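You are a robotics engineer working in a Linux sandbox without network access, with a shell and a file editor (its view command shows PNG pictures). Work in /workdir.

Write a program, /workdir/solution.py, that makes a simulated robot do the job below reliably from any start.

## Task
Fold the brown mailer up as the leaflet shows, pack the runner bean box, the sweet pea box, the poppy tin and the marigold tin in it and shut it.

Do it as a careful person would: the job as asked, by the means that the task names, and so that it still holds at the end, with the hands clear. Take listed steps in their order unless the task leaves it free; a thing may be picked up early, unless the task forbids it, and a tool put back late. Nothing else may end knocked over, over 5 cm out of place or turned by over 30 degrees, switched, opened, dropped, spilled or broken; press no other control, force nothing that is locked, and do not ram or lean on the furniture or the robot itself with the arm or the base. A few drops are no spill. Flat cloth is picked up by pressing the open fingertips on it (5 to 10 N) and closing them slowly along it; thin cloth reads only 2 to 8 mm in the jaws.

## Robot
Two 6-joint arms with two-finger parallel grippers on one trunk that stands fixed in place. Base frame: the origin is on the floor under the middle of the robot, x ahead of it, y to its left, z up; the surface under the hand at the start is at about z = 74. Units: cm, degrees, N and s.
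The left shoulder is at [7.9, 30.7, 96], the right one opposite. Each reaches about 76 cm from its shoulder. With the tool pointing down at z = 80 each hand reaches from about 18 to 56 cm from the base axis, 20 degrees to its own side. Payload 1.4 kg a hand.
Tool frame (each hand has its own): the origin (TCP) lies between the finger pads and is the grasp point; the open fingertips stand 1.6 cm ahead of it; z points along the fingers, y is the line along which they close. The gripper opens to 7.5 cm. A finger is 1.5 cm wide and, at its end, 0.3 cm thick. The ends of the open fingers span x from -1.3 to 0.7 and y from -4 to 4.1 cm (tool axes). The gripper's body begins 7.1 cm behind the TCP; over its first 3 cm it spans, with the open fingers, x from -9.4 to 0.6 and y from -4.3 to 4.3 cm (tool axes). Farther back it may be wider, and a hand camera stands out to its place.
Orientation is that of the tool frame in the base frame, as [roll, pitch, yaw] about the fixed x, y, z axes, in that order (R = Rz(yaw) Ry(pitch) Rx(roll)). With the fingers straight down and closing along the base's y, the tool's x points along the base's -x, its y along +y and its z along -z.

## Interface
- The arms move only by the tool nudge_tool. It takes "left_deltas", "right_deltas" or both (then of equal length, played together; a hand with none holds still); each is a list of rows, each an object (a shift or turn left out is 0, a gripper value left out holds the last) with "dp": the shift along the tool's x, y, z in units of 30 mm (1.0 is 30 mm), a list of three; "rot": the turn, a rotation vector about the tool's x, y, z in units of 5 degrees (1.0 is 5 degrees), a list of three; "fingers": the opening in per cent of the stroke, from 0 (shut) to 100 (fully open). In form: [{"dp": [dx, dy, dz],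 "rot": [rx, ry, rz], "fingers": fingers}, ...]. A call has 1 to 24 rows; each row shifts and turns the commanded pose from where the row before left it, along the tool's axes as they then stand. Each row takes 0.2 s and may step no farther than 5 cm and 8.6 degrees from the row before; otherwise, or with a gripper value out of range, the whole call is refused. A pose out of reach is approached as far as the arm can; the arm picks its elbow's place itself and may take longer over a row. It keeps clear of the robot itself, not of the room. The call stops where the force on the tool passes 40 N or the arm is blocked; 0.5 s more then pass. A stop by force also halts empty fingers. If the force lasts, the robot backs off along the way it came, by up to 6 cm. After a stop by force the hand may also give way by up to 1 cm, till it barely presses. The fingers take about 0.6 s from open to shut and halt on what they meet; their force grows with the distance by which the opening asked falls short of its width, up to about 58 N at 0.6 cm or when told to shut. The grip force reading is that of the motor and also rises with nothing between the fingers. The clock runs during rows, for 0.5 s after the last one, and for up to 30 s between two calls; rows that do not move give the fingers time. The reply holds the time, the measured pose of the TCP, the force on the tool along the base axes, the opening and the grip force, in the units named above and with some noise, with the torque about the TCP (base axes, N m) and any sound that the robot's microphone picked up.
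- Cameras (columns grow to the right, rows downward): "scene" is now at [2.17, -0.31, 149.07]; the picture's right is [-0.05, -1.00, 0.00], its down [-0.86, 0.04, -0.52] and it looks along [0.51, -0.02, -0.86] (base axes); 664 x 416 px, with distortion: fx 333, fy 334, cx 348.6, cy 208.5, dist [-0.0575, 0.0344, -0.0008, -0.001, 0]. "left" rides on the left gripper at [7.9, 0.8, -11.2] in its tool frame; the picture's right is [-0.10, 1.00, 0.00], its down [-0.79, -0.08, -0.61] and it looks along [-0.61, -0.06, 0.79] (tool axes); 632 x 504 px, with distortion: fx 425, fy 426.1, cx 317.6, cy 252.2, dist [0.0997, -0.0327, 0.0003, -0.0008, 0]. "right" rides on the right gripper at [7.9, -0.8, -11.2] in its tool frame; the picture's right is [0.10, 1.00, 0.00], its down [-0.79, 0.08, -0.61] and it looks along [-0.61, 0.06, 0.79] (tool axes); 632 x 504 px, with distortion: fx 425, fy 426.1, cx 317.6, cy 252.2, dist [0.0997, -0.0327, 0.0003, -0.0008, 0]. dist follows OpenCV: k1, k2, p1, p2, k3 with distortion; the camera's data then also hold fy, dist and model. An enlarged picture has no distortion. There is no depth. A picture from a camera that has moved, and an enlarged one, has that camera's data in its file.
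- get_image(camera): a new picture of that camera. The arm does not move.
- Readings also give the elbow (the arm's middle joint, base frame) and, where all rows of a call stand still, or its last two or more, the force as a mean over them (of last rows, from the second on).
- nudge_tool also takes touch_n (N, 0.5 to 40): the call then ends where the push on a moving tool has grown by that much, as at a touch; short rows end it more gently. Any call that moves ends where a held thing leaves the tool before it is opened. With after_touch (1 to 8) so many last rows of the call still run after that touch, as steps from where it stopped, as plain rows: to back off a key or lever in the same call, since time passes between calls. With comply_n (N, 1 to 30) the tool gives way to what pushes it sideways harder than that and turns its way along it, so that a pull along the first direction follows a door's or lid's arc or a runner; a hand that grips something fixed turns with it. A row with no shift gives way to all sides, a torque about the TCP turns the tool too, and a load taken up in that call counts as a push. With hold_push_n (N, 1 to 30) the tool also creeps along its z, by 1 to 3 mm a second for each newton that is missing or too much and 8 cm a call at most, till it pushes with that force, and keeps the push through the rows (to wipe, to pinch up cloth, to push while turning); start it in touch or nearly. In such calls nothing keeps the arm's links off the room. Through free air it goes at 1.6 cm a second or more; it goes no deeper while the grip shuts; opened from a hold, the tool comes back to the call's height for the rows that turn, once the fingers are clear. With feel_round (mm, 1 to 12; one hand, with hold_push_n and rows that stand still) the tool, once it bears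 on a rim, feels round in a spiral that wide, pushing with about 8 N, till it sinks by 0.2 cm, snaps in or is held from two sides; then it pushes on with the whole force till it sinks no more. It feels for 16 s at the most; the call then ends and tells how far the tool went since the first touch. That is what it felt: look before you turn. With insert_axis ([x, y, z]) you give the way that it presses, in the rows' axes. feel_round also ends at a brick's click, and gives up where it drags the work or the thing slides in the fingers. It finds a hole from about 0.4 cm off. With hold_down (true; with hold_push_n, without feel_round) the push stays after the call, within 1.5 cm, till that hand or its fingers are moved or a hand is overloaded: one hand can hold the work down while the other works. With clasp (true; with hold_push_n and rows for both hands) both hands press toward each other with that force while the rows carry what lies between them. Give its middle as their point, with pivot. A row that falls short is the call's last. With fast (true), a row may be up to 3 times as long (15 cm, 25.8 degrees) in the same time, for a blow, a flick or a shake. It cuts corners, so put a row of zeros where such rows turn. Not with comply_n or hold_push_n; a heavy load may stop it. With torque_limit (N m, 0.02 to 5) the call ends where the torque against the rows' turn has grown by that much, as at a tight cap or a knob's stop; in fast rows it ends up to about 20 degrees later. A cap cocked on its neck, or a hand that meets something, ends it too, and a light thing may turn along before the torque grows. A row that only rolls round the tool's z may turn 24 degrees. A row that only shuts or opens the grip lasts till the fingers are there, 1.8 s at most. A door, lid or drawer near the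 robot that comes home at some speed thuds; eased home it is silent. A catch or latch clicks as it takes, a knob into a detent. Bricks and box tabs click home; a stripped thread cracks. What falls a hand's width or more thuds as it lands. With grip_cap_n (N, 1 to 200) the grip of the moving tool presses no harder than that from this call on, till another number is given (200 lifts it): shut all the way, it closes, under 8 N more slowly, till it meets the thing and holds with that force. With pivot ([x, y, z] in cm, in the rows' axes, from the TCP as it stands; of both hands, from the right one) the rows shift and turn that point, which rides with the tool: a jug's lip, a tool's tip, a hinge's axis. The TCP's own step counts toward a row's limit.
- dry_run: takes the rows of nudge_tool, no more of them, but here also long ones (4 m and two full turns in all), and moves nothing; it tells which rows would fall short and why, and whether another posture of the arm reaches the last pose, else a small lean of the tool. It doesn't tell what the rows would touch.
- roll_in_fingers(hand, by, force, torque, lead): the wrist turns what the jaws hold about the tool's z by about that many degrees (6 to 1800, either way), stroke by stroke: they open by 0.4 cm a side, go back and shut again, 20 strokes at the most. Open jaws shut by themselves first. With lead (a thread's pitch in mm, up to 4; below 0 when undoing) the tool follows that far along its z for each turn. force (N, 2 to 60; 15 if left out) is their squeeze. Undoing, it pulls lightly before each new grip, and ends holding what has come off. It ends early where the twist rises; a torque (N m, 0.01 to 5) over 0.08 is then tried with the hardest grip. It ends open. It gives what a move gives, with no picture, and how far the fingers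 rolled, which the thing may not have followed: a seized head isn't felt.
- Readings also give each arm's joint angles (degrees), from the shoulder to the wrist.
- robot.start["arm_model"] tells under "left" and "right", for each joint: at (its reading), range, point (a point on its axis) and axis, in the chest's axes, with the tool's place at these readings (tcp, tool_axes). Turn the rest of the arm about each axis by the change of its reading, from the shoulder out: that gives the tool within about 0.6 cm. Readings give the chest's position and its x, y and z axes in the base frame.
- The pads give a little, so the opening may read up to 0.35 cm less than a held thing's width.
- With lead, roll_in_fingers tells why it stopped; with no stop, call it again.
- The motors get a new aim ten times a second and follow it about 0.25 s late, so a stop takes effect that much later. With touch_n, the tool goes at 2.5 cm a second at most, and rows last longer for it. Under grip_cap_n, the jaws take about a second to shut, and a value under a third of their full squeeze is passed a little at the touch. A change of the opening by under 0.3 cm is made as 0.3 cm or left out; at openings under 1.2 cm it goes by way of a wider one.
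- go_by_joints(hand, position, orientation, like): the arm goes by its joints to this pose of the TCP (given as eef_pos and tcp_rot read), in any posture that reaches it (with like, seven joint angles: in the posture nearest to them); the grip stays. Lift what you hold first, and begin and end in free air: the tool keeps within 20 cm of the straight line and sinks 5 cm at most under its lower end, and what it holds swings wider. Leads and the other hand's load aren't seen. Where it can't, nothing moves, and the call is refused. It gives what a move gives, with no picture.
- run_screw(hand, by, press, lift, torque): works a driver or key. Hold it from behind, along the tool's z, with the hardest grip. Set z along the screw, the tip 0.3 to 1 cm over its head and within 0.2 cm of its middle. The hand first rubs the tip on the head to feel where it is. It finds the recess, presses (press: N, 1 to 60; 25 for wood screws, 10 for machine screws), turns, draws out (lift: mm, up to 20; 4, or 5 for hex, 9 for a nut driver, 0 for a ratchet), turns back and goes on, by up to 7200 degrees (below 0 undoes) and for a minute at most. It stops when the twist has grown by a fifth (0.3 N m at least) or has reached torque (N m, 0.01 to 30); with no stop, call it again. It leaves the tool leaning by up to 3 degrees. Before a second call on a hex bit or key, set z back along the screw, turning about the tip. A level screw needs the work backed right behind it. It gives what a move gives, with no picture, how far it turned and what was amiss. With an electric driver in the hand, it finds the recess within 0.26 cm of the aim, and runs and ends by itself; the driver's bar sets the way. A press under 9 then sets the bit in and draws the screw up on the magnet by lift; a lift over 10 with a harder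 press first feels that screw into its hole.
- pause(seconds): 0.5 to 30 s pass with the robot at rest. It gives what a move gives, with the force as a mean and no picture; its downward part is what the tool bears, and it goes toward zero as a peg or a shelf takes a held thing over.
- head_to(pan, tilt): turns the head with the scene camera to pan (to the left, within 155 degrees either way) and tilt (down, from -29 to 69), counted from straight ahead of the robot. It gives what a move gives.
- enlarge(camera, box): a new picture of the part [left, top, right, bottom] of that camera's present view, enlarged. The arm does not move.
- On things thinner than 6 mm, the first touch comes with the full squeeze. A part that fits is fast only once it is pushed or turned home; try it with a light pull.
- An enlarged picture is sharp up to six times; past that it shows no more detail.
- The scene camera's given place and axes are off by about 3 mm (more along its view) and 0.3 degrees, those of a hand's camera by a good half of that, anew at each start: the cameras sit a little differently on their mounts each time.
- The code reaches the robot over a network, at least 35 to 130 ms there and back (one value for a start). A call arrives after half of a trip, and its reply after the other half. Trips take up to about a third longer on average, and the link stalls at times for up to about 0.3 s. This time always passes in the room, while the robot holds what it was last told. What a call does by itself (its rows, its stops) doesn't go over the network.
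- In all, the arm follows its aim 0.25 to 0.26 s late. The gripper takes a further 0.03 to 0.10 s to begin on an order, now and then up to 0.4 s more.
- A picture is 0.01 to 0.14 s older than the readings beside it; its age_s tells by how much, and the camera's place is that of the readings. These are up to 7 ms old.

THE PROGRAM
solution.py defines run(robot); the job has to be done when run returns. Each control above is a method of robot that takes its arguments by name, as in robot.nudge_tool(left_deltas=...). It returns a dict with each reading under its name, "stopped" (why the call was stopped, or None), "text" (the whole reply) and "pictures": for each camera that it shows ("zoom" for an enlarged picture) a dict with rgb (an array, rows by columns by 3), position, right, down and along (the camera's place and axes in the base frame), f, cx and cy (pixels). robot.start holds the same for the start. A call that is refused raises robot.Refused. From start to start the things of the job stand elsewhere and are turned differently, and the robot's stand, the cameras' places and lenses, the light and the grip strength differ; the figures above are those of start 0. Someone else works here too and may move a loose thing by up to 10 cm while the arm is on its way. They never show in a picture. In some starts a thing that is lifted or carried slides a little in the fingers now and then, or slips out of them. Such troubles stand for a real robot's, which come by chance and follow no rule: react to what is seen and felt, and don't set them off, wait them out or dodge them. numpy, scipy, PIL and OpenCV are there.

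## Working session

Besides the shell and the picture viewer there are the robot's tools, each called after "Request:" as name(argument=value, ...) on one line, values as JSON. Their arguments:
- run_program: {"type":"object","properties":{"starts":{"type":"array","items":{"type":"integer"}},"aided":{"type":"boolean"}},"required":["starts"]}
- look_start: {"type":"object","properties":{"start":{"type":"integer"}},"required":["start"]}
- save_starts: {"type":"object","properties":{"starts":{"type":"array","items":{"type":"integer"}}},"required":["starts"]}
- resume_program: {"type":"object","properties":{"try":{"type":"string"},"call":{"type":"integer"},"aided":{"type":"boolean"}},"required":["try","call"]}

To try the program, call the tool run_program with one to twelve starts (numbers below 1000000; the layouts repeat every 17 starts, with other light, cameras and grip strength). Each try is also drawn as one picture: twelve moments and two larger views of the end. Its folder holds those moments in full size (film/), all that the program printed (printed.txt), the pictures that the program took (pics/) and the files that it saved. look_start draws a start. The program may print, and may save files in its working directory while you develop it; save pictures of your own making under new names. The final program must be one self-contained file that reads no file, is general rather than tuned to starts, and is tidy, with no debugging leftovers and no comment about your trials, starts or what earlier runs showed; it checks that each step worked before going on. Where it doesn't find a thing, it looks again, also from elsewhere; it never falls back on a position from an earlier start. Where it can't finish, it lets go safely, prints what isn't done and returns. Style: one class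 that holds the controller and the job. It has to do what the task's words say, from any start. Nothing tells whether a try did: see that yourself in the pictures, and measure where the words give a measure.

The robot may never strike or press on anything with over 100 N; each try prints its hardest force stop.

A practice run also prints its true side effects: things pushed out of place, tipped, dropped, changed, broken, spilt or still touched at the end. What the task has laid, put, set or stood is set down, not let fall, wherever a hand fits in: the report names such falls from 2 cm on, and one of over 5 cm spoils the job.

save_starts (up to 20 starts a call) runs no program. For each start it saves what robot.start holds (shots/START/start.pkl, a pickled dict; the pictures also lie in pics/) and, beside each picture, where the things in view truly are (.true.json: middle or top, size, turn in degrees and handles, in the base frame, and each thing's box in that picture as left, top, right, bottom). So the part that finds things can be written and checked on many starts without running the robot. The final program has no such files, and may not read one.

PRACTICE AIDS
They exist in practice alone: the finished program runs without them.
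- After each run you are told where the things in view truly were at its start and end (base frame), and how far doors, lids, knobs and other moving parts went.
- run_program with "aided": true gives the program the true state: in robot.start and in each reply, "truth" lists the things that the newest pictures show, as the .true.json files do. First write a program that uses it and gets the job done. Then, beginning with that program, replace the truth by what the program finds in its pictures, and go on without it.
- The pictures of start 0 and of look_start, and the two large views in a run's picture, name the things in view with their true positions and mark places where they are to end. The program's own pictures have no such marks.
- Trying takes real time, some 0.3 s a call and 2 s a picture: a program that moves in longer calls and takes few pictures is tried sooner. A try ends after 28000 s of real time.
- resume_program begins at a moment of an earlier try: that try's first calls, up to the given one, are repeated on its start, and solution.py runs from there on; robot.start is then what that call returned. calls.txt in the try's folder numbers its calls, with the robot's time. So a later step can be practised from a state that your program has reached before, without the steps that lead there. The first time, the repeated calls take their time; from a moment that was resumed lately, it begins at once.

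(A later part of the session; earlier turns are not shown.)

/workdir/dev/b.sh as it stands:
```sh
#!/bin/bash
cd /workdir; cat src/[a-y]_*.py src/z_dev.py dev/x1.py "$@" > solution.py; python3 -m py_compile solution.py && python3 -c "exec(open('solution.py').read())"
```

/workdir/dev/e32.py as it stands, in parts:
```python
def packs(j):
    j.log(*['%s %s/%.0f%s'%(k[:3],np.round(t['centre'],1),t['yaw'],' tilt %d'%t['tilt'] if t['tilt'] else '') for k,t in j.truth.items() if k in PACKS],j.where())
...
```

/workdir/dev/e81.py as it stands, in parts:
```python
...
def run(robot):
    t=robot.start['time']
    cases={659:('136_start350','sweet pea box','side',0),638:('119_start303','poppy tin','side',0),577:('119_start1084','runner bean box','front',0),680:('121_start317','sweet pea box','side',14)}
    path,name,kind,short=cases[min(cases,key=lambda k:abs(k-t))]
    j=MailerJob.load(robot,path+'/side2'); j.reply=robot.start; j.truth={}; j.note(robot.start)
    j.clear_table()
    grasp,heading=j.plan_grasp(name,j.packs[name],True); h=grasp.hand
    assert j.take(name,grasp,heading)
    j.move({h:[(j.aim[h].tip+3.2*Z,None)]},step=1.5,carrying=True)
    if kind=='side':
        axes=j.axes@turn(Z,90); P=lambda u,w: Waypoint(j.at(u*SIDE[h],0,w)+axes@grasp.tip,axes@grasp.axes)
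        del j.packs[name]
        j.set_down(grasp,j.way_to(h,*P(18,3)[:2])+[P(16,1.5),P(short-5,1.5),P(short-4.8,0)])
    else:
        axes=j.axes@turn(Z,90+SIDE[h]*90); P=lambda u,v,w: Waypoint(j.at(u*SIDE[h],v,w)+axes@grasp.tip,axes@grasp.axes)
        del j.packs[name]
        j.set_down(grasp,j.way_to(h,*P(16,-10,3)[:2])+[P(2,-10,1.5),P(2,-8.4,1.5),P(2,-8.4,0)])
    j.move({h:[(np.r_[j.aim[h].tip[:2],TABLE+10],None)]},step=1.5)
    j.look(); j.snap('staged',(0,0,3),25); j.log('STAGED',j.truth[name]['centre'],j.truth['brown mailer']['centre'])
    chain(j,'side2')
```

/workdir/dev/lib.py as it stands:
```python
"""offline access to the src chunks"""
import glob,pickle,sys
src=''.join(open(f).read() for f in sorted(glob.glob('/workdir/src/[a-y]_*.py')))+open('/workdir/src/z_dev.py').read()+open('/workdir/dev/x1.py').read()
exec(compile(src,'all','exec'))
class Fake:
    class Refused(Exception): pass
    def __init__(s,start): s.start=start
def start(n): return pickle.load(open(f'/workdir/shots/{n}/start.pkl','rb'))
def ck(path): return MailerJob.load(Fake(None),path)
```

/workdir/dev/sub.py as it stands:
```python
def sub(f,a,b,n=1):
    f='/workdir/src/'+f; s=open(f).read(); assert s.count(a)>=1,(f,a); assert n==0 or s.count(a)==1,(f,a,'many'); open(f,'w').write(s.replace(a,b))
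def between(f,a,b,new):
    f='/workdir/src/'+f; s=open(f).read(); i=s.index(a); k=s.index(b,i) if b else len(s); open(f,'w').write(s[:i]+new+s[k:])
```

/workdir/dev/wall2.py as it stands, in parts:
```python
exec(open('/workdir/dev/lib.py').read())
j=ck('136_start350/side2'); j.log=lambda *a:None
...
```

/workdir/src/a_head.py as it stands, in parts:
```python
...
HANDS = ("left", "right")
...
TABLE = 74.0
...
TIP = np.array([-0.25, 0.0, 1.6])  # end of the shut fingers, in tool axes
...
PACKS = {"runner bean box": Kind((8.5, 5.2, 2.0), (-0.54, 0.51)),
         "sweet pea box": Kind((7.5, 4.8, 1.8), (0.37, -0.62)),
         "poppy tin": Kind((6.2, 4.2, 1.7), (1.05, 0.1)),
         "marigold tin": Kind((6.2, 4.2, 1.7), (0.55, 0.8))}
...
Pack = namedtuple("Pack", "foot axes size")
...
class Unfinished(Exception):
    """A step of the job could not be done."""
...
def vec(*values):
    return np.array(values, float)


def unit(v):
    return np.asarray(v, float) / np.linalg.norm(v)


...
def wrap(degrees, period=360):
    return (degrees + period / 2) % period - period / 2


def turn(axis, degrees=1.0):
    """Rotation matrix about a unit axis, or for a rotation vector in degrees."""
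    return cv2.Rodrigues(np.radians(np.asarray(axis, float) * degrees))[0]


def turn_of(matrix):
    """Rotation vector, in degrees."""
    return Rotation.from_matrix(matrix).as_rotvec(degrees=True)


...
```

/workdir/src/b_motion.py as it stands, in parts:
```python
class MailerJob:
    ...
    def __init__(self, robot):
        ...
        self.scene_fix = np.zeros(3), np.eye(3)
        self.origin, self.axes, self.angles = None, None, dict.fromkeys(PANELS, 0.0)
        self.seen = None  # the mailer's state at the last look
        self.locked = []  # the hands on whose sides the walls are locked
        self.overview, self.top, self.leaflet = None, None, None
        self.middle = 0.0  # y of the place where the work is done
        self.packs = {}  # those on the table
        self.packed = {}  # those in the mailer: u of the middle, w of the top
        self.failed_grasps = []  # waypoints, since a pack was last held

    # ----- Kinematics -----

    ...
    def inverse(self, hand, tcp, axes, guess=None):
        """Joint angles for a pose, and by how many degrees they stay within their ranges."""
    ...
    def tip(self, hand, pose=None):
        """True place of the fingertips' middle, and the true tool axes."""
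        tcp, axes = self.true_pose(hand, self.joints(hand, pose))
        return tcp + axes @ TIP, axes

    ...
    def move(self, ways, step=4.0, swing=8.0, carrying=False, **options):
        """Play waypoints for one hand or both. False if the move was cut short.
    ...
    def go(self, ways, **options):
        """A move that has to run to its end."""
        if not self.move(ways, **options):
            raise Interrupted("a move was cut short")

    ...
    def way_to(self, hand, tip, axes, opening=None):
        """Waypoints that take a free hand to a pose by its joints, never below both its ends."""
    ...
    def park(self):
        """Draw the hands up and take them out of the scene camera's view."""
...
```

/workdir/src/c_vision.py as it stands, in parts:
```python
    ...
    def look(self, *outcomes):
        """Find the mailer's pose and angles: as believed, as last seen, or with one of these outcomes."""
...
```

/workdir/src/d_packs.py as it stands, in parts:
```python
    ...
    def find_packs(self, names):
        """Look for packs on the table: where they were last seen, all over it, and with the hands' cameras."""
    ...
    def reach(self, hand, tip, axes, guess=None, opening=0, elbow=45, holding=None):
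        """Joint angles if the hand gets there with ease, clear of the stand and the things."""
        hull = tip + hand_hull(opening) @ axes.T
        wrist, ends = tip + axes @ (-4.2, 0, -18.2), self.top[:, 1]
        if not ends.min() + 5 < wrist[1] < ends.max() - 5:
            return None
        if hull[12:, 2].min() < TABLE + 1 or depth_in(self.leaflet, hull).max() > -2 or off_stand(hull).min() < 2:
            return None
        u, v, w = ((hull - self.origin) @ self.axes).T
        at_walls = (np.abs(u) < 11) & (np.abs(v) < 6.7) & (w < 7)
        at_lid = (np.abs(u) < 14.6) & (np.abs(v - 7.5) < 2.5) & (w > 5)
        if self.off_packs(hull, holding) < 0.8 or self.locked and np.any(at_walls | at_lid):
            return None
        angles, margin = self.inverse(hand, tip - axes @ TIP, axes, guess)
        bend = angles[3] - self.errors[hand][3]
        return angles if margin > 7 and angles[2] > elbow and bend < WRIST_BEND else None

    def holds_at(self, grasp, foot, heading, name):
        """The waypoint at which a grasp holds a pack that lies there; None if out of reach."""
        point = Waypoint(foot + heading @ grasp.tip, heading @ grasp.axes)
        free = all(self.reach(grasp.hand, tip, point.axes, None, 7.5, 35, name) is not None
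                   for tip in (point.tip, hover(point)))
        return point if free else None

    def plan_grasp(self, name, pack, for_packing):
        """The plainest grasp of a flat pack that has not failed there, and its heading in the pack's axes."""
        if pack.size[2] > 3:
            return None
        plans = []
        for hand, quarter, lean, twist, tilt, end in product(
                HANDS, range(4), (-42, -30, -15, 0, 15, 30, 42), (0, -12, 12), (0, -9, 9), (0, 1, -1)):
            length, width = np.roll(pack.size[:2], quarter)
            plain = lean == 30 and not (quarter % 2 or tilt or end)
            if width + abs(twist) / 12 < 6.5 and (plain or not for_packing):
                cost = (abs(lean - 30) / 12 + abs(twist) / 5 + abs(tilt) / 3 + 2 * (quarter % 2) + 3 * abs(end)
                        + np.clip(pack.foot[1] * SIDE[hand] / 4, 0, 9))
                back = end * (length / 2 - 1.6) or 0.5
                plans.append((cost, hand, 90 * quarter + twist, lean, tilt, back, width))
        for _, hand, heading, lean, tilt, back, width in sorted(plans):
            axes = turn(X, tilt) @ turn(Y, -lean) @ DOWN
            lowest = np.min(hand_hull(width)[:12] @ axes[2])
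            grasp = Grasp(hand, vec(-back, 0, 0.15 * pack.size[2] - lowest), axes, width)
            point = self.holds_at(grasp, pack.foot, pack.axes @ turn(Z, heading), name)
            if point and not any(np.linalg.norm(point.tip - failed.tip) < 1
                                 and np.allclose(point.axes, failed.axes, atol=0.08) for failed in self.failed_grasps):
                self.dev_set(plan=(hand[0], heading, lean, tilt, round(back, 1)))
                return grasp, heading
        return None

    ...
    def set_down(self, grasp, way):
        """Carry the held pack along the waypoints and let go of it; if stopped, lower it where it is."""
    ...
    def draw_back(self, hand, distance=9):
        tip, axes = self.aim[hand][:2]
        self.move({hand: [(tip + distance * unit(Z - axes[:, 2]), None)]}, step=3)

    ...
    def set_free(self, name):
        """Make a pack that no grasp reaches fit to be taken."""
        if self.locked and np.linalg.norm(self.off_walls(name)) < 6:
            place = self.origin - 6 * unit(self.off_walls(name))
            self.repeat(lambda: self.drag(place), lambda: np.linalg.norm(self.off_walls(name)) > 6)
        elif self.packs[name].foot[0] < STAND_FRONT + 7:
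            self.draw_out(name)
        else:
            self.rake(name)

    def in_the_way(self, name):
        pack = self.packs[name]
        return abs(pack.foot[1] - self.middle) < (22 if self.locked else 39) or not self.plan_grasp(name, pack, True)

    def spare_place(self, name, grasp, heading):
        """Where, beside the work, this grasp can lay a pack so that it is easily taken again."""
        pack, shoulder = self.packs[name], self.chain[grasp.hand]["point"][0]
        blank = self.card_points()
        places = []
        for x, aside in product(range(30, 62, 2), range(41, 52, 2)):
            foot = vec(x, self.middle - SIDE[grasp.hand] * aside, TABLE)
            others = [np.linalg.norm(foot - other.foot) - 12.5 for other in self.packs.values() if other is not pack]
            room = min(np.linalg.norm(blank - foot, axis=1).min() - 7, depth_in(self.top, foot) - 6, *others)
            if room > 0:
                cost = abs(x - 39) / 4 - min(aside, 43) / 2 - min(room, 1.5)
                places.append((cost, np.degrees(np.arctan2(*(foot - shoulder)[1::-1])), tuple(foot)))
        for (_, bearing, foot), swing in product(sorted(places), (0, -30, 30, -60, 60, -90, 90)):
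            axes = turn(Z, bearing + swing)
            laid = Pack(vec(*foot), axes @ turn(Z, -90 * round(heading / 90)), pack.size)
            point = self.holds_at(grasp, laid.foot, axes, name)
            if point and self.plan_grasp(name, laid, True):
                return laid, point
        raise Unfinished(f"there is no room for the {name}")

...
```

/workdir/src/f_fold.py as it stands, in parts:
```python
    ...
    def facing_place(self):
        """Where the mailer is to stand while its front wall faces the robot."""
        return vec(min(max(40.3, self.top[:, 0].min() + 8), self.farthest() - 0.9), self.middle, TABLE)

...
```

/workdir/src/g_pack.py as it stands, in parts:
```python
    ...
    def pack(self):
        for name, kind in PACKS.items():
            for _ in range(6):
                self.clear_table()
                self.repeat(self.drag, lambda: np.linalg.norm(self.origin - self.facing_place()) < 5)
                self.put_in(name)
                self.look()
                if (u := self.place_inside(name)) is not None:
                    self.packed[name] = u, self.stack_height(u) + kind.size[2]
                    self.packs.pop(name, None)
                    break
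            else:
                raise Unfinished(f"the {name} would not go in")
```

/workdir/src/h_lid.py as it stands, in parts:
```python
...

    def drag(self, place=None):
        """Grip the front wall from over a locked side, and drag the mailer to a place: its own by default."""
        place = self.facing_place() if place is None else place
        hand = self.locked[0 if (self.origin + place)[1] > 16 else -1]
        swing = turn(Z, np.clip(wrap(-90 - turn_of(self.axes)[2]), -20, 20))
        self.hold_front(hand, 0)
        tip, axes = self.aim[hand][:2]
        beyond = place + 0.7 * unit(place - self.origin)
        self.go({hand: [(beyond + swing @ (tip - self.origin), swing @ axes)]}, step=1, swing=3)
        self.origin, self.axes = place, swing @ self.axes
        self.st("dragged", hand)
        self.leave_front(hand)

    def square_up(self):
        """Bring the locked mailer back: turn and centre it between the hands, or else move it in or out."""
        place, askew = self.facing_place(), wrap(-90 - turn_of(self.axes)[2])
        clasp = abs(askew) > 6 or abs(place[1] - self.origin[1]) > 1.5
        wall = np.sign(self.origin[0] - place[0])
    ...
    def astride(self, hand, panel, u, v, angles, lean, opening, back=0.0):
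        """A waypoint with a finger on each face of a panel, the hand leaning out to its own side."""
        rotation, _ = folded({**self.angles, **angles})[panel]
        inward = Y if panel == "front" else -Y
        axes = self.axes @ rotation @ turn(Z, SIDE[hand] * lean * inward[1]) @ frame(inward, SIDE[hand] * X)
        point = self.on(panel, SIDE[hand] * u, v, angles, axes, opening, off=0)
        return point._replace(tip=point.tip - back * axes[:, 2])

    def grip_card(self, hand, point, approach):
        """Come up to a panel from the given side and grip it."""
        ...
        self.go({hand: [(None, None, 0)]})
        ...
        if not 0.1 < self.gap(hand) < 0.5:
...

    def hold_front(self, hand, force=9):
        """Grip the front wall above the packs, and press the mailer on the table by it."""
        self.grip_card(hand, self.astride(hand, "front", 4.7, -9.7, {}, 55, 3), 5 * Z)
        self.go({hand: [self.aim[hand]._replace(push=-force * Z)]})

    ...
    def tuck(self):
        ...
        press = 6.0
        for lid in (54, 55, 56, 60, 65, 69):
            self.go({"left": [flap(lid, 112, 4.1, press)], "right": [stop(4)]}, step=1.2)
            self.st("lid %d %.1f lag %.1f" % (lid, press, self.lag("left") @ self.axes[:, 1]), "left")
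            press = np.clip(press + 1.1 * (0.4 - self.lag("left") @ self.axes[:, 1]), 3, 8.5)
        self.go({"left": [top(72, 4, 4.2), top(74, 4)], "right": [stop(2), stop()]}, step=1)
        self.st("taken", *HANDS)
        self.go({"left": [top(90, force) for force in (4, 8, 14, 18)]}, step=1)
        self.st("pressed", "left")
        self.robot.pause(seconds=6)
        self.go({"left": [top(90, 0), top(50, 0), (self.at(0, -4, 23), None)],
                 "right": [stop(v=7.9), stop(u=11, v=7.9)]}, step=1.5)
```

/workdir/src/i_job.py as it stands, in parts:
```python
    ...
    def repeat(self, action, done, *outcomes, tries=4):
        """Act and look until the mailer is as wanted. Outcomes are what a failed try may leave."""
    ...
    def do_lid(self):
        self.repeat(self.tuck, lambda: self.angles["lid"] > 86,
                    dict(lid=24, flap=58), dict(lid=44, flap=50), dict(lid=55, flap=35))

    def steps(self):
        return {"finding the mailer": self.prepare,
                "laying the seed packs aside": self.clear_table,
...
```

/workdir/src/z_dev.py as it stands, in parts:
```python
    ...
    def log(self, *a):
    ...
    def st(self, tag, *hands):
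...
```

```bash
cd /workdir
python3 - <<'E'
exec(open('/workdir/dev/sub.py').read())
sub('g_pack.py','''                self.clear_table()
                self.repeat(''','''                self.clear_table()
                self.look()
                self.repeat(''')
sub('d_packs.py','def plan_grasp(self, name, pack, for_packing):','def plan_grasp(self, name, pack, for_packing, hands=HANDS):')
sub('d_packs.py','                HANDS, range(4), (-42','                hands, range(4), (-42')
sub('d_packs.py','product(range(30, 62, 2), range(41, 52, 2))','product(range(30, 62, 2), range(31 if self.locked else 41, 52, 2))')
sub('d_packs.py','''"""Where, beside the work, this grasp can lay a pack so that it is easily taken again."""''','''"""Where, beside the work, this grasp can lay a pack so that it is easily taken again; None if nowhere."""''')
between('d_packs.py','''        raise Unfinished(f"there is no room for the {name}")''',None,'''        return None

    def lay_aside(self, name):
        """Carry a pack to a spare place, with a hand that has one on its side."""
        for hands in (HANDS, HANDS[:1], HANDS[1:]):
            plan = self.plan_grasp(name, self.packs[name], False, hands)
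            if plan and (place := self.spare_place(name, *plan)):
                break
        else:
            raise Unfinished(f"there is no room for the {name}")
        (grasp, heading), (laid, point) = plan, place
        hand, lift = grasp.hand, 3.2 * Z
        self.log("stage", name, self.packs[name].foot[:2].round(), laid.foot[:2])
        if self.take(name, grasp, heading):
            self.move({hand: [(self.aim[hand].tip + lift, None)]}, step=1.5, carrying=True)
            self.set_down(grasp, self.way_to(hand, point.tip + lift, point.axes) + [point])
            self.packs[name] = laid
        self.move({hand: [(None, None, 7.5)] * 2}, grip_cap_n=200)
        self.draw_back(hand)

    def clear_table(self):
        """Lay the packs beside the work, ready to be taken."""
        for _ in range(20):
            self.park()
            if not self.find_packs([name for name in PACKS if name not in self.packed]):
                raise Unfinished("not all the packs were found")
            waiting = [name for name in self.packs if self.in_the_way(name)]
            if not waiting:
                return
            free = [name for name in waiting if self.plan_grasp(name, self.packs[name], False)]
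            name = max(free or waiting, key=lambda name: abs(self.packs[name].foot[1]))
            (self.lay_aside if free else self.set_free)(name)
            if self.locked:
                self.look()
        raise Unfinished("the packs could not be laid aside")
''')
# the look now follows each change made on the table, so none is needed when nothing was moved
sub('g_pack.py','''                self.look()
                self.repeat(''','''                self.repeat(''')
sub('h_lid.py','''        self.st("pressed", "left")
''','''        self.st("pressed", "left")
        self.lid_height = self.tip("left")[0][2] - TABLE
''')
sub('b_motion.py','''        self.failed_grasps = []  # waypoints, since a pack was last held
''','''        self.failed_grasps = []  # waypoints, since a pack was last held
        self.lid_height = np.inf  # as felt while pressing it shut
''')
sub('i_job.py','''dict(lid=55, flap=35))
''','''dict(lid=55, flap=35))
        if self.lid_height > 5.8:
            raise Unfinished("the lid does not go right down")
''')
E
cat > dev/wall3.py <<'E'
exec(open('/workdir/dev/lib.py').read())
import time
class Done(Exception): pass
for path,name,foot,yaw,o,oy in (('136_start350','sweet pea box',(39.4,-1),172,(42,-15.9),-77),('119_start303','poppy tin',(40.7,.9),-178,(45.2,14.9),-112)):
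    j=ck(path+'/side2'); j.log=print
    def take(name,grasp,heading): raise Done(grasp.hand)
    j.take=take; j.origin=vec(*o,TABLE); j.axes=turn(Z,oy); j.packs[name]=Pack(vec(*foot,TABLE),turn(Z,yaw),vec(*PACKS[name].size)); t=time.time()
    try: j.lay_aside(name)
    except Exception as e: print(repr(e),j.plan,round(time.time()-t,1))
E
python3 dev/wall3.py; dev/b.sh dev/e81.py
```

```text
stage sweet pea box [39. -1.] [ 30.   -31.62]
Done('right') ('r', 180, 30, 0, 0.5) 0.0
stage poppy tin [41.  1.] [30.   31.38]
Done('left') ('l', 180, 30, 0, 0.5) 0.0
```

Request:
resume_program(try="136_start350", call=266, aided=true)

```text
start 350: the program ran to its end; ended at 1069 s after 172 calls; force stops 0; side effects: none; picture: runs/150_start350/film.png
truly, at the start (base frame, cm): brown mailer middle [45.4, 3.2, 74.1], turned 100.0 degrees; runner bean box middle [41.2, 34.9, 75.0], turned 108.0 degrees; brown mailer inside top [45.0, 3.1, 74.3], turned 100.0 degrees; sweet pea box middle [55.4, 42.5, 74.9], turned -108.0 degrees; poppy tin middle [33.5, -25.6, 74.8], turned -87.0 degrees; marigold tin middle [54.7, -25.0, 74.8], turned 164.0 degrees; brown mailer left lid wing middle [30.5, -10.6, 74.1], turned to 0.0 degrees (shut 90.0, open 0.0); brown mailer lid middle [28.7, 0.3, 74.1], turned to -0.0 degrees (shut 90.0, open 0.0); brown mailer tuck flap middle [20.8, -1.0, 74.1], turned to -0.0 degrees (shut 90.0, open 0.0); brown mailer left back ear middle [39.1, -10.3, 74.1], turned to 0.0 degrees (shut 90.0, open 0.0); brown mailer back wall middle [36.9, 1.7, 74.1], turned to -0.0 degrees (shut 90.0, open 0.0); brown mailer right lid wing middle [26.7, 11.2, 74.1], turned to 0.0 degrees (shut 90.0, open 0.0); brown mailer right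 back ear middle [35.0, 13.8, 74.1], turned to 0.0 degrees (shut 90.0, open 0.0); brown mailer right inner wall middle [42.1, 22.3, 74.1], turned to 0.0 degrees (shut 90.0, open 0.0); brown mailer left outer wall middle [47.6, -9.6, 74.1], turned to -0.0 degrees (shut 90.0, open 0.0); brown mailer right wall top middle [42.6, 19.2, 74.1], turned to 0.0 degrees (shut 90.0, open 0.0)
truly, at the end (base frame, cm): runner bean box middle [39.1, 7.2, 75.3], turned 179.0 degrees; brown mailer left wall top middle [39.1, 13.5, 80.0], turned to 83.3 degrees (shut 90.0, open 0.0); brown mailer left outer wall middle [39.1, 13.8, 77.1], turned to 89.6 degrees (shut 90.0, open 0.0); brown mailer left inner wall middle [39.1, 13.1, 77.2], turned to 96.0 degrees (shut 90.0, open 0.0)
truly, parts that move: brown mailer left lid wing turns from 90 (shut) to 0 (open) degrees: 0 at the start, -0.1 to 166.7 on the way, 96.8 at the end; brown mailer lid turns from 90 (shut) to 0 (open) degrees: -0 at the start, -7.5 to 91.2 on the way, 91.2 at the end; brown mailer tuck flap turns from 90 (shut) to 0 (open) degrees: -0 at the start, -0 to 133.7 on the way, 88.4 at the end; brown mailer left back ear turns from 90 (shut) to 0 (open) degrees: 0 at the start, 0 to 0 on the way, 0 at the end; brown mailer back wall turns from 90 (shut) to 0 (open) degrees: -0 at the start, -0 to 91.3 on the way, 91.2 at the end; brown mailer right lid wing turns from 90 (shut) to 0 (open) degrees: 0 at the start, 0 to 166.4 on the way, 96.8 at the end; brown mailer right back ear turns from 90 (shut) to 0 (open) degrees: 0 at the start, 0 to 89.5 on the way, 89.5 at the end; brown mailer right inner wall turns from 90 (shut) to 0 (open) degrees: 0 at the start, 0 to 96.1 on the way, 96.1 at the end
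```

Request:
resume_program(try="119_start303", call=265, aided=true)

```text
start 303: the program ran to its end; ended at 755 s after 66 calls; force stops 0; side effects: none; picture: runs/151_start303/film.png
truly, at the start (base frame, cm): brown mailer middle [41.6, -19.6, 74.1], turned 13.0 degrees; runner bean box middle [59.2, 8.7, 75.0], turned -46.0 degrees; brown mailer inside top [41.5, -19.2, 74.3], turned 13.0 degrees; sweet pea box middle [47.4, 26.3, 74.9], turned 68.0 degrees; poppy tin middle [43.5, -49.5, 74.8], turned 111.0 degrees; marigold tin middle [37.0, -38.8, 74.8], turned -14.0 degrees; brown mailer left front ear middle [31.5, -30.5, 74.1], turned to -0.0 degrees (shut 90.0, open 0.0); brown mailer left outer wall middle [28.9, -22.5, 74.1], turned to -0.0 degrees (shut 90.0, open 0.0); brown mailer left wall top middle [25.8, -23.2, 74.1], turned to -0.0 degrees (shut 90.0, open 0.0); brown mailer left inner wall middle [22.7, -23.9, 74.1], turned to -0.0 degrees (shut 90.0, open 0.0); brown mailer left back ear middle [27.8, -14.1, 74.1], turned to 0.0 degrees (shut 90.0, open 0.0); brown mailer front wall middle [43.5, -27.9, 74.1], turned to 0.0 degrees (shut 90.0, open 0.0); brown mailer back wall middle [39.7, -11.3, 74.1], turned to -0.0 degrees (shut 90.0, open 0.0); brown mailer left lid wing middle [27.1, -5.4, 74.1], turned to 0.0 degrees (shut 90.0, open 0.0); brown mailer lid middle [37.9, -3.1, 74.1], turned to -0.0 degrees (shut 90.0, open 0.0); brown mailer right front ear middle [55.4, -25.2, 74.1], turned to -0.0 degrees (shut 90.0, open 0.0)
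truly, at the end (base frame, cm): brown mailer middle [45.2, 14.8, 74.1], turned -110.0 degrees; runner bean box middle [52.0, 45.0, 75.0], turned 18.0 degrees; brown mailer inside top [45.6, 14.7, 74.3], turned -110.0 degrees; sweet pea box middle [40.3, 39.3, 74.9], turned 16.0 degrees; poppy tin middle [42.0, -46.3, 74.8], turned 66.0 degrees; marigold tin middle [30.3, -54.3, 74.8], turned -76.0 degrees; brown mailer left wall top middle [48.6, 24.0, 80.0], turned to 83.3 degrees (shut 90.0, open 0.0); brown mailer left outer wall middle [48.7, 24.3, 77.1], turned to 89.6 degrees (shut 90.0, open 0.0); brown mailer left inner wall middle [48.5, 23.6, 77.2], turned to 95.9 degrees (shut 90.0, open 0.0); brown mailer front wall middle [39.9, 16.8, 77.0], turned to 89.4 degrees (shut 90.0, open 0.0); brown mailer left lid wing middle [54.5, 23.1, 85.5], turned to -0.4 degrees (shut 90.0, open 0.0); drain plate middle [39.0, 76.5, 74.9], turned -90.0 degrees; brown mailer tuck flap middle [50.7, 12.7, 93.5], turned to 1.0 degrees (shut 90.0, open 0.0); brown mailer lid middle [50.6, 12.8, 85.4], turned to -0.5 degrees (shut 90.0, open 0.0)
truly, parts that move: brown mailer left front ear turns from 90 (shut) to 0 (open) degrees: -0 at the start, -0 to 89.5 on the way, 89.5 at the end; brown mailer left outer wall turns from 90 (shut) to 0 (open) degrees: -0 at the start, -0 to 89.6 on the way, 89.6 at the end; brown mailer left wall top turns from 90 (shut) to 0 (open) degrees: -0 at the start, -0 to 83.3 on the way, 83.3 at the end; brown mailer left inner wall turns from 90 (shut) to 0 (open) degrees: -0 at the start, -0 to 95.9 on the way, 95.9 at the end; brown mailer left back ear turns from 90 (shut) to 0 (open) degrees: 0 at the start, 0 to 0 on the way, 0 at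 the end; brown mailer front wall turns from 90 (shut) to 0 (open) degrees: 0 at the start, 0 to 89.4 on the way, 89.4 at the end; brown mailer back wall turns from 90 (shut) to 0 (open) degrees: -0 at the start, -0 to 89.6 on the way, 89.6 at the end; brown mailer left lid wing turns from 90 (shut) to 0 (open) degrees: 0 at the start, -0.4 to 0 on the way, -0.4 at the end
Looking again: a move was cut short.
Looking again: a move was cut short.
Looking again: a move was cut short.
Looking again: a move was cut short.
FAILED Unfinished('the card does not stay as it should')
```

Request:
resume_program(try="121_start317", call=288, aided=true)

```text
start 317: the program ran to its end; ended at 1097 s after 177 calls; force stops 0; side effects: none; picture: runs/152_start317/film.png
truly, at the start (base frame, cm): brown mailer middle [55.2, -15.1, 74.1], turned 109.0 degrees; runner bean box middle [73.7, 17.8, 75.0], turned -89.0 degrees; brown mailer inside top [54.8, -15.3, 74.3], turned 109.0 degrees; sweet pea box middle [40.6, 11.4, 74.9], turned 163.0 degrees; poppy tin middle [64.3, -47.7, 74.8], turned 128.0 degrees; marigold tin middle [50.9, -40.0, 74.8], turned -94.0 degrees; brown mailer left lid wing middle [42.7, -31.2, 74.1], turned to 0.0 degrees (shut 90.0, open 0.0); brown mailer tuck flap middle [31.6, -23.3, 74.1], turned to -0.0 degrees (shut 90.0, open 0.0)
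truly, at the end (base frame, cm): sweet pea box middle [39.9, -6.9, 75.2], turned 177.0 degrees; brown mailer right wall top middle [39.5, -13.8, 80.0], turned to 82.7 degrees (shut 90.0, open 0.0); brown mailer right outer wall middle [39.5, -14.2, 77.1], turned to 89.6 degrees (shut 90.0, open 0.0); brown mailer right inner wall middle [39.5, -13.4, 77.2], turned to 96.6 degrees (shut 90.0, open 0.0); drain plate middle [49.0, 76.5, 74.9], turned -90.0 degrees
truly, parts that move: brown mailer left lid wing turns from 90 (shut) to 0 (open) degrees: 0 at the start, 0 to 165.2 on the way, 98.9 at the end; brown mailer tuck flap turns from 90 (shut) to 0 (open) degrees: -0 at the start, -0.2 to 116.3 on the way, 88.1 at the end; brown mailer lid turns from 90 (shut) to 0 (open) degrees: -0 at the start, -7.4 to 91.4 on the way, 91.4 at the end; brown mailer left back ear turns from 90 (shut) to 0 (open) degrees: 0 at the start, -0.9 to 160.5 on the way, 89.5 at the end; brown mailer back wall turns from 90 (shut) to 0 (open) degrees: -0 at the start, -0 to 142.6 on the way, 91 at the end; brown mailer right inner wall turns from 90 (shut) to 0 (open) degrees: 0 at the start, 0 to 111.1 on the way, 96.6 at the end; brown mailer right wall top turns from 90 (shut) to 0 (open) degrees: 0 at the start, 0 to 90.8 on the way, 82.7 at the end; brown mailer right outer wall turns from 90 (shut) to 0 (open) degrees: -0 at the start, -0 to 90.6 on the way, 89.6 at the end
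```

```bash
cd /workdir; for r in runs/15[0-2]_*; do echo == $r; cat $r/printed.txt; grep -E "STAGED|stage|dragged|\] in |\] pressed|LOOK|INTERR|!!|Unfin|Error" $r/log.txt | cut -c1-150; done
```

```text
== runs/150_start350
[685/281] LOOK11 44.9 -11.1/-146 front:89 back:90 mis 0.137 | err -5.4 -2.0/-69 
[685/282] LOOK12 42.0 -15.7/-77 front:89 back:90 mis 0.000 | err 0.1 0.5/-0 
[685/283] STAGED [39.4, -1.0, 74.9] [41.5, -15.7, 74.1]
[685/288] stage sweet pea box [40. -1.] [ 30.   -31.62]
[719/301] LOOK14 42.8 -15.5/-83 front:89 back:90 mis 0.000 | err 0.1 0.4/0 
[732/309] dragged {} l(-5.0 -5.6 4.6) F(2 3 -0) box -0.3 -0.4 0.3/-1 tilt 1
[740/312] LOOK15 40.3 3.6/-90 front:89 back:90 mis 0.000 | err 0.1 0.4/0 
[767/325] LOOK16 40.3 3.6/-90 front:89 back:90 mis 0.000 | err 0.1 0.4/0 
[767/326] in runner bean box area 9.8 u -2.8 true [-3.5 -0.2  1.3] 179.0 0
[795/342] LOOK17 40.3 3.6/-90 front:89 back:90 mis 0.000 | err 0.1 0.4/0 
[795/343] in sweet pea box area 10.4 u 3.8 true [ 3.6 -0.4  1.2] -178.0 0
[824/358] LOOK18 40.3 3.6/-90 front:89 back:90 mis 0.000 | err 0.1 0.4/0 
[824/359] in poppy tin area 11.5 u 3.7 true [ 3.5 -0.6  2.9] -179.0 0
[855/375] LOOK19 40.3 3.6/-90 front:89 back:90 mis 0.000 | err 0.1 0.4/0 
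[855/376] in marigold tin area 9.7 u -2.6 true [-3.1 -0.4  3.1] -178.0 0
[920/392] LOOK20 40.4 3.5/-90 front:89 back:90 lw:98 mis 0.000 | err 0.2 0.4/-0 
[987/408] LOOK21 40.6 3.6/-90 front:89 back:90 lw:99 rw:100 mis 0.000 | err 0.1 0.4/-0 
[1029/419] LOOK22 40.6 3.6/-90 front:89 back:90 flap:52 lw:99 rw:101 mis 0.000 | err 0.1 0.4/-0 
[1050/432] pressed {llw:97 rlw:97 l:91 tf:88} l(1.0 -5.8 5.2) F(1 -1 18) box -0.1 -1.7 0.1/-1
[1067/437] LOOK23 39.2 3.6/-91 front:89 back:90 lid:91 flap:84 lw:99 rw:101 mis 0.000 | err 0.1 0.3/-0 
== runs/151_start303
Looking again: a move was cut short.
Looking again: a move was cut short.
Looking again: a move was cut short.
Looking again: a move was cut short.
FAILED Unfinished('the card does not stay as it should')
[667/282] LOOK11 46.8 9.8/-37 front:89 back:90 mis 0.082 | err 4.3 -3.0/74 
[667/283] LOOK12 44.8 14.6/-110 front:89 back:90 mis 0.000 | err 0.3 -0.3/1 
[667/284] STAGED [40.8, 0.9, 74.8] [45.2, 14.8, 74.1]
[667/290] stage poppy tin [41.  1.] [ 42.   -46.62]
[700/303] LOOK14 44.9 14.6/-110 front:89 back:90 mis 0.000 | err 0.3 -0.2/-0 
[706/307] !! ['left hand out of reach, approached as far as the arm can: row 19 (row 19: joint 6 at its end (1 is at the shou']
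[706/307] INTERRUPTED a move was cut short
[708/308] !! ['left hand out of reach, approached as far as the arm can: row 5 (row 5: joint 6 at its end (1 is at the should']
[714/312] LOOK15 44.9 14.6/-110 front:89 back:90 mis 0.000 | err 0.3 -0.2/-0 
[720/313] !! ['left hand out of reach, approached as far as the arm can: row 19 (row 19: joint 6 at its end (1 is at the shou']
[720/313] INTERRUPTED a move was cut short
[721/314] !! ['left hand out of reach, approached as far as the arm can: row 4 (row 4: joint 6 at its end (1 is at the should']
[727/318] LOOK16 44.9 14.6/-110 front:89 back:90 mis 0.000 | err 0.3 -0.2/-0 
[732/319] !! ['left hand out of reach, approached as far as the arm can: row 19 (row 19: joint 6 at its end (1 is at the shou']
[732/319] INTERRUPTED a move was cut short
[734/320] !! ['left hand out of reach, approached as far as the arm can: row 5 (row 5: joint 6 at its end (1 is at the should']
[741/324] LOOK17 44.9 14.6/-110 front:89 back:90 mis 0.000 | err 0.3 -0.2/-0 
[746/325] !! ['left hand out of reach, approached as far as the arm can: row 19 (row 19: joint 6 at its end (1 is at the shou']
[746/325] INTERRUPTED a move was cut short
[748/326] !! ['left hand out of reach, approached as far as the arm can: row 5 (row 5: joint 6 at its end (1 is at the should']
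[754/330] LOOK18 44.9 14.6/-110 front:89 back:90 mis 0.000 | err 0.3 -0.2/-0 
    raise Unfinished("the card does not stay as it should")
<run_path>.Unfinished: the card does not stay as it should
== runs/152_start317
[706/303] LOOK10 42.1 -9.1/-80 front:89 back:90 mis 0.000 | err -0.1 0.1/1 
[706/304] STAGED [40.1, 6.0, 74.9] [42.0, -9.2, 74.1]
[706/310] stage sweet pea box [40.  6.] [40.   38.88]
[731/322] LOOK12 42.1 -9.0/-81 front:89 back:90 mis 0.000 | err -0.1 0.1/0 
[744/331] dragged {} l(-5.0 -5.8 4.6) F(3 2 0) box -0.0 -0.2 0.4/0 tilt 1
[750/334] LOOK13 40.1 -3.9/-90 front:89 back:90 mis 0.000 | err -0.2 0.1/-0 
[780/348] LOOK14 40.1 -3.9/-90 front:89 back:90 mis 0.000 | err -0.1 0.1/-0 
[780/349] in runner bean box area 8.0 u -3.6 true [-3.6  0.   1.3] -3.0 0
[812/366] LOOK15 40.1 -3.9/-90 front:89 back:90 mis 0.000 | err -0.1 0.1/-0 
[812/367] in sweet pea box area 11.3 u 2.5 true [3.  0.1 1.2] 177.0 0
[844/383] LOOK16 40.1 -3.9/-90 front:89 back:90 mis 0.000 | err -0.1 0.1/-0 
[844/384] in poppy tin area 10.0 u 3.4 true [ 3.7 -0.   2.9] 179.0 0
[874/399] LOOK17 40.1 -3.9/-90 front:89 back:90 mis 0.000 | err -0.1 0.1/-0 
[874/400] in marigold tin area 10.7 u -2.8 true [-2.9  0.1  3.1] 1.0 0
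[941/416] LOOK18 40.1 -4.0/-91 front:89 back:90 lw:102 mis 0.000 | err -0.1 0.1/-1 
[1006/432] LOOK19 40.2 -3.9/-90 front:89 back:90 lw:101 rw:100 mis 0.000 | err -0.1 0.1/-0 
[1054/445] LOOK20 40.2 -3.9/-90 front:89 back:90 flap:52 lw:102 rw:100 mis 0.000 | err -0.1 0.2/0 
[1077/459] pressed {rlw:99 llw:99 l:91 tf:88} l(0.5 -5.6 5.1) F(-1 -3 18) box 0.2 -0.6 0.1/-1
[1094/464] LOOK21 39.6 -3.9/-90 front:89 back:90 lid:92 flap:83 lw:102 rw:100 mis 0.000 | err -0.2 0.0/1 
```

```bash
cd /workdir && python3 - <<'E'
exec(open('/workdir/dev/sub.py').read())
between('h_lid.py','    def drag(self, place=None):','        self.origin, self.axes = place, swing @ self.axes','''    def drag(self, place=None):
        """Grip the front wall from over a locked side, and drag the mailer to a place: its own by default."""
        place = self.facing_place() if place is None else place
        swing = turn(Z, np.clip(wrap(-90 - turn_of(self.axes)[2]), -20, 20))
        beyond = place + 0.7 * unit(place - self.origin)

        def dragged(tip, axes):
            return beyond + swing @ (tip - self.origin), swing @ axes

        def ease(hand):
            grip = self.front_grip(hand)[:2]
            return min(15, *(self.inverse(hand, tip - axes @ TIP, axes)[1] for tip, axes in (grip, dragged(*grip))))

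        hand = max(self.locked[::-1], key=ease)
        self.hold_front(hand, 0)
        self.go({hand: [dragged(*self.aim[hand][:2])]}, step=1, swing=3)
''')
sub('h_lid.py','''    def hold_front(self, hand, force=9):''','''    def front_grip(self, hand):
        return self.astride(hand, "front", 4.7, -9.7, {}, 55, 3)

    def hold_front(self, hand, force=9):''')
sub('h_lid.py','''self.grip_card(hand, self.astride(hand, "front", 4.7, -9.7, {}, 55, 3), 5 * Z)''','''self.grip_card(hand, self.front_grip(hand), 5 * Z)''')
E
cat > dev/wall4.py <<'E'
exec(open('/workdir/dev/lib.py').read())
class Done(Exception): pass
j=ck('136_start350/side2'); j.log=print
def hf(hand,f):
    p=j.front_grip(hand); raise Done('%s%3.0f'%(hand[0],j.inverse(hand,p.tip-p.axes@TIP,p.axes)[1]))
j.hold_front=hf
for mid in (3.4,-3.4):
  j.middle=mid
  for x in (38.5,45):
    for yaw in (-115,-100,-90,-80,-65):
        out=[]
        for y in (-22,-14,-7,-3,0,3,7,14,22):
            j.origin=vec(x,y,TABLE); j.axes=turn(Z,yaw)
            try: j.drag()
            except Done as d: out.append(str(d))
        print(mid,x,yaw,' '.join(out))
E
python3 dev/wall4.py; dev/b.sh dev/e81.py
```

```text
3.4 38.5 -115 l 38 l 35 l 33 l 25 l 18 r 27 r 34 r 49 r 62
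3.4 38.5 -100 l 49 l 44 l 39 l 37 l 35 l 34 l 27 r 49 r 64
3.4 38.5 -90 l 59 l 53 l 42 l 38 l 36 l 34 l 34 l 23 r 59
3.4 38.5 -80 l 64 l 49 l 37 l 31 l 28 l 25 l 24 l 27 r 49
3.4 38.5 -65 l 62 l 49 l 34 l 27 l 22 l 18 r 33 r 35 l 19
3.4 45 -115 l 36 l 34 l 28 l 19 r 35 r 39 r 46 r 58 r 68
3.4 45 -100 l 45 l 41 l 37 l 35 l 34 l 33 l 24 r 59 r 64
3.4 45 -90 l 54 l 49 l 44 l 41 l 38 l 36 l 34 l 24 r 54
3.4 45 -80 l 64 l 59 l 51 l 46 l 43 l 41 l 39 l 34 l 20
3.4 45 -65 l 68 l 58 l 46 l 40 l 35 l 32 l 29 l 27 l 33
-3.4 38.5 -115 l 38 l 35 l 33 l 25 l 18 r 27 r 34 r 49 r 62
-3.4 38.5 -100 l 49 l 44 l 39 l 37 l 35 l 34 l 27 r 49 r 64
-3.4 38.5 -90 l 59 l 53 l 42 l 38 l 36 l 34 l 34 l 23 r 59
-3.4 38.5 -80 l 64 l 49 l 37 l 31 l 28 l 25 l 24 l 27 r 49
-3.4 38.5 -65 l 62 l 49 l 34 l 27 l 22 l 18 r 33 r 35 l 19
-3.4 45 -115 l 36 l 34 l 28 l 19 r 35 r 39 r 46 r 58 r 68
-3.4 45 -100 l 45 l 41 l 37 l 35 l 34 l 33 l 24 r 59 r 64
-3.4 45 -90 l 54 l 49 l 44 l 41 l 38 l 36 l 34 l 24 r 54
-3.4 45 -80 l 64 l 59 l 51 l 46 l 43 l 41 l 39 l 34 l 20
-3.4 45 -65 l 68 l 58 l 46 l 40 l 35 l 32 l 29 l 27 l 33
```

Request:
resume_program(try="119_start303", call=265, aided=true)

```text
start 303: the program ran to its end; ended at 850 s after 135 calls; force stops 0; side effects: none; picture: runs/153_start303/film.png
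truly, at the start (base frame, cm): brown mailer middle [41.6, -19.6, 74.1], turned 13.0 degrees; runner bean box middle [59.2, 8.7, 75.0], turned -46.0 degrees; brown mailer inside top [41.5, -19.2, 74.3], turned 13.0 degrees; sweet pea box middle [47.4, 26.3, 74.9], turned 68.0 degrees; poppy tin middle [43.5, -49.5, 74.8], turned 111.0 degrees; marigold tin middle [37.0, -38.8, 74.8], turned -14.0 degrees; brown mailer left front ear middle [31.5, -30.5, 74.1], turned to -0.0 degrees (shut 90.0, open 0.0); brown mailer left outer wall middle [28.9, -22.5, 74.1], turned to -0.0 degrees (shut 90.0, open 0.0); brown mailer left wall top middle [25.8, -23.2, 74.1], turned to -0.0 degrees (shut 90.0, open 0.0); brown mailer left inner wall middle [22.7, -23.9, 74.1], turned to -0.0 degrees (shut 90.0, open 0.0); brown mailer left back ear middle [27.8, -14.1, 74.1], turned to 0.0 degrees (shut 90.0, open 0.0); brown mailer front wall middle [43.5, -27.9, 74.1], turned to 0.0 degrees (shut 90.0, open 0.0); brown mailer back wall middle [39.7, -11.3, 74.1], turned to -0.0 degrees (shut 90.0, open 0.0); brown mailer left lid wing middle [27.1, -5.4, 74.1], turned to 0.0 degrees (shut 90.0, open 0.0); brown mailer lid middle [37.9, -3.1, 74.1], turned to -0.0 degrees (shut 90.0, open 0.0); brown mailer right front ear middle [55.4, -25.2, 74.1], turned to -0.0 degrees (shut 90.0, open 0.0)
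truly, at the end (base frame, cm): brown mailer middle [42.4, 38.8, 74.1], turned -130.0 degrees; runner bean box middle [54.5, 48.3, 75.0], turned 4.0 degrees; brown mailer inside top [42.7, 38.6, 74.3], turned -130.0 degrees; sweet pea box middle [46.4, 52.0, 74.9], turned -37.0 degrees; poppy tin middle [30.1, 31.1, 74.8], turned -117.0 degrees; marigold tin middle [30.3, -54.3, 74.8], turned -76.0 degrees; brown mailer tuck flap middle [44.8, 36.8, 93.3], turned to 1.0 degrees (shut 90.0, open 0.0); brown mailer front wall middle [38.0, 42.5, 77.0], turned to 89.5 degrees (shut 90.0, open 0.0); brown mailer right wall top middle [36.2, 31.3, 80.0], turned to 82.9 degrees (shut 90.0, open 0.0); brown mailer lid middle [45.9, 35.9, 85.4], turned to 9.7 degrees (shut 90.0, open 0.0); brown mailer right lid wing middle [38.8, 27.4, 85.4], turned to 1.5 degrees (shut 90.0, open 0.0); brown mailer right outer wall middle [35.9, 31.1, 77.1], turned to 89.6 degrees (shut 90.0, open 0.0); brown mailer left wall top middle [48.6, 46.4, 80.0], turned to 83.3 degrees (shut 90.0, open 0.0); brown mailer left front ear middle [46.2, 48.4, 76.9], turned to 89.5 degrees (shut 90.0, open 0.0); brown mailer left inner wall middle [48.4, 46.1, 77.2], turned to 95.9 degrees (shut 90.0, open 0.0); brown mailer back wall middle [46.7, 35.2, 77.1], turned to 90.5 degrees (shut 90.0, open 0.0)
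truly, parts that move: brown mailer left front ear turns from 90 (shut) to 0 (open) degrees: -0 at the start, -0 to 89.5 on the way, 89.5 at the end; brown mailer left outer wall turns from 90 (shut) to 0 (open) degrees: -0 at the start, -0 to 89.6 on the way, 89.6 at the end; brown mailer left wall top turns from 90 (shut) to 0 (open) degrees: -0 at the start, -0 to 83.3 on the way, 83.3 at the end; brown mailer left inner wall turns from 90 (shut) to 0 (open) degrees: -0 at the start, -0 to 95.9 on the way, 95.9 at the end; brown mailer left back ear turns from 90 (shut) to 0 (open) degrees: 0 at the start, 0 to 89.5 on the way, 89.5 at the end; brown mailer front wall turns from 90 (shut) to 0 (open) degrees: 0 at the start, 0 to 89.5 on the way, 89.5 at the end; brown mailer back wall turns from 90 (shut) to 0 (open) degrees: -0 at the start, -0 to 91.3 on the way, 90.5 at the end; brown mailer left lid wing turns from 90 (shut) to 0 (open) degrees: 0 at the start, -0.4 to 0 on the way, -0.4 at the end
FAILED Unfinished('not all the packs were found')
```

Request:
resume_program(try="119_start1084", call=249, aided=true)

```text
start 1084: the program ran to its end; ended at 993 s after 176 calls; force stops 0; side effects: none; picture: runs/154_start1084/film.png
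truly, at the start (base frame, cm): brown mailer middle [27.0, 11.5, 74.1], turned -123.0 degrees; runner bean box middle [42.6, 44.3, 75.0], turned -136.0 degrees; brown mailer inside top [27.3, 11.3, 74.3], turned -123.0 degrees; sweet pea box middle [31.2, 42.4, 74.9], turned -174.0 degrees; poppy tin middle [41.3, -24.1, 74.8], turned -62.0 degrees; marigold tin middle [23.2, -31.4, 74.8], turned -159.0 degrees; brown mailer right back ear middle [27.4, -3.3, 74.1], turned to 0.0 degrees (shut 90.0, open 0.0); brown mailer right outer wall middle [19.9, 0.6, 74.1], turned to -0.0 degrees (shut 90.0, open 0.0); brown mailer right wall top middle [18.1, -2.1, 74.1], turned to 0.0 degrees (shut 90.0, open 0.0); brown mailer right lid wing middle [35.2, -7.1, 74.1], turned to 0.0 degrees (shut 90.0, open 0.0); brown mailer right inner wall middle [16.4, -4.8, 74.1], turned to 0.0 degrees (shut 90.0, open 0.0); brown mailer back wall middle [34.2, 6.8, 74.1], turned to -0.0 degrees (shut 90.0, open 0.0); brown mailer lid middle [41.2, 2.3, 74.1], turned to -0.0 degrees (shut 90.0, open 0.0); brown mailer left front ear middle [26.6, 26.4, 74.1], turned to -0.0 degrees (shut 90.0, open 0.0); brown mailer left outer wall middle [34.1, 22.4, 74.1], turned to -0.0 degrees (shut 90.0, open 0.0); brown mailer left wall top middle [35.8, 25.1, 74.1], turned to 0.0 degrees (shut 90.0, open 0.0)
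truly, at the end (base frame, cm): sweet pea box middle [39.2, 1.3, 75.2], turned 177.0 degrees; brown mailer left wall top middle [38.9, 14.1, 80.0], turned to 82.3 degrees (shut 90.0, open 0.0); brown mailer left outer wall middle [38.9, 14.4, 77.1], turned to 89.6 degrees (shut 90.0, open 0.0); brown mailer left inner wall middle [38.9, 13.7, 77.2], turned to 96.9 degrees (shut 90.0, open 0.0)
truly, parts that move: brown mailer right back ear turns from 90 (shut) to 0 (open) degrees: 0 at the start, 0 to 0 on the way, 0 at the end; brown mailer right outer wall turns from 90 (shut) to 0 (open) degrees: -0 at the start, -0 to 89.6 on the way, 89.6 at the end; brown mailer right wall top turns from 90 (shut) to 0 (open) degrees: 0 at the start, 0 to 82.1 on the way, 82 at the end; brown mailer right lid wing turns from 90 (shut) to 0 (open) degrees: 0 at the start, 0 to 166 on the way, 99.3 at the end; brown mailer right inner wall turns from 90 (shut) to 0 (open) degrees: 0 at the start, 0 to 97.2 on the way, 97.2 at the end; brown mailer back wall turns from 90 (shut) to 0 (open) degrees: -0 at the start, -0 to 91.3 on the way, 91.1 at the end; brown mailer lid turns from 90 (shut) to 0 (open) degrees: -0 at the start, -6.9 to 91.3 on the way, 91.3 at the end; brown mailer left front ear turns from 90 (shut) to 0 (open) degrees: -0 at the start, -0 to 89.9 on the way, 89.6 at the end
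```

```bash
cd /workdir; for r in runs/15[3-4]_*; do echo == $r; cat $r/printed.txt; grep -E "STAGED|stage|dragged|\] in |\] pressed|INTERR|!!|Unfin|Error" $r/log.txt | cut -c1-150; done
```

```text
== runs/153_start303
FAILED Unfinished('not all the packs were found')
[668/284] STAGED [40.9, 1.0, 74.8] [45.5, 14.7, 74.1]
[668/290] stage poppy tin [41.  1.] [ 42.   -46.62]
[694/302] stage poppy tin [41.  1.] [30.   31.38]
    raise Unfinished("not all the packs were found")
<run_path>.Unfinished: not all the packs were found
== runs/154_start1084
[604/266] STAGED [30.1, 6.2, 75.0] [40.6, 4.0, 74.1]
[604/272] stage runner bean box [31.  6.] [46.   47.12]
[645/293] dragged {} l(-4.5 -5.8 4.5) F(-0 2 0) box -0.1 -0.3 0.4/0 tilt 2
[682/311] in runner bean box area 10.1 u -2.9 true [-3.7 -0.1  1.3] 179.0 0
[713/329] in sweet pea box area 13.9 u 3.1 true [ 2.7 -0.   1.2] 177.0 0
[743/346] in poppy tin area 11.7 u 3.7 true [ 3.4 -0.7  2.9] 1.0 0
[774/362] in marigold tin area 9.8 u -2.5 true [-3.1 -0.5  3.1] 1.0 0
[974/419] pressed {llw:99 l:91 tf:88 rlw:99} l(0.5 -5.8 5.2) F(1 -1 18) box -0.2 -0.8 0.1/-2
```

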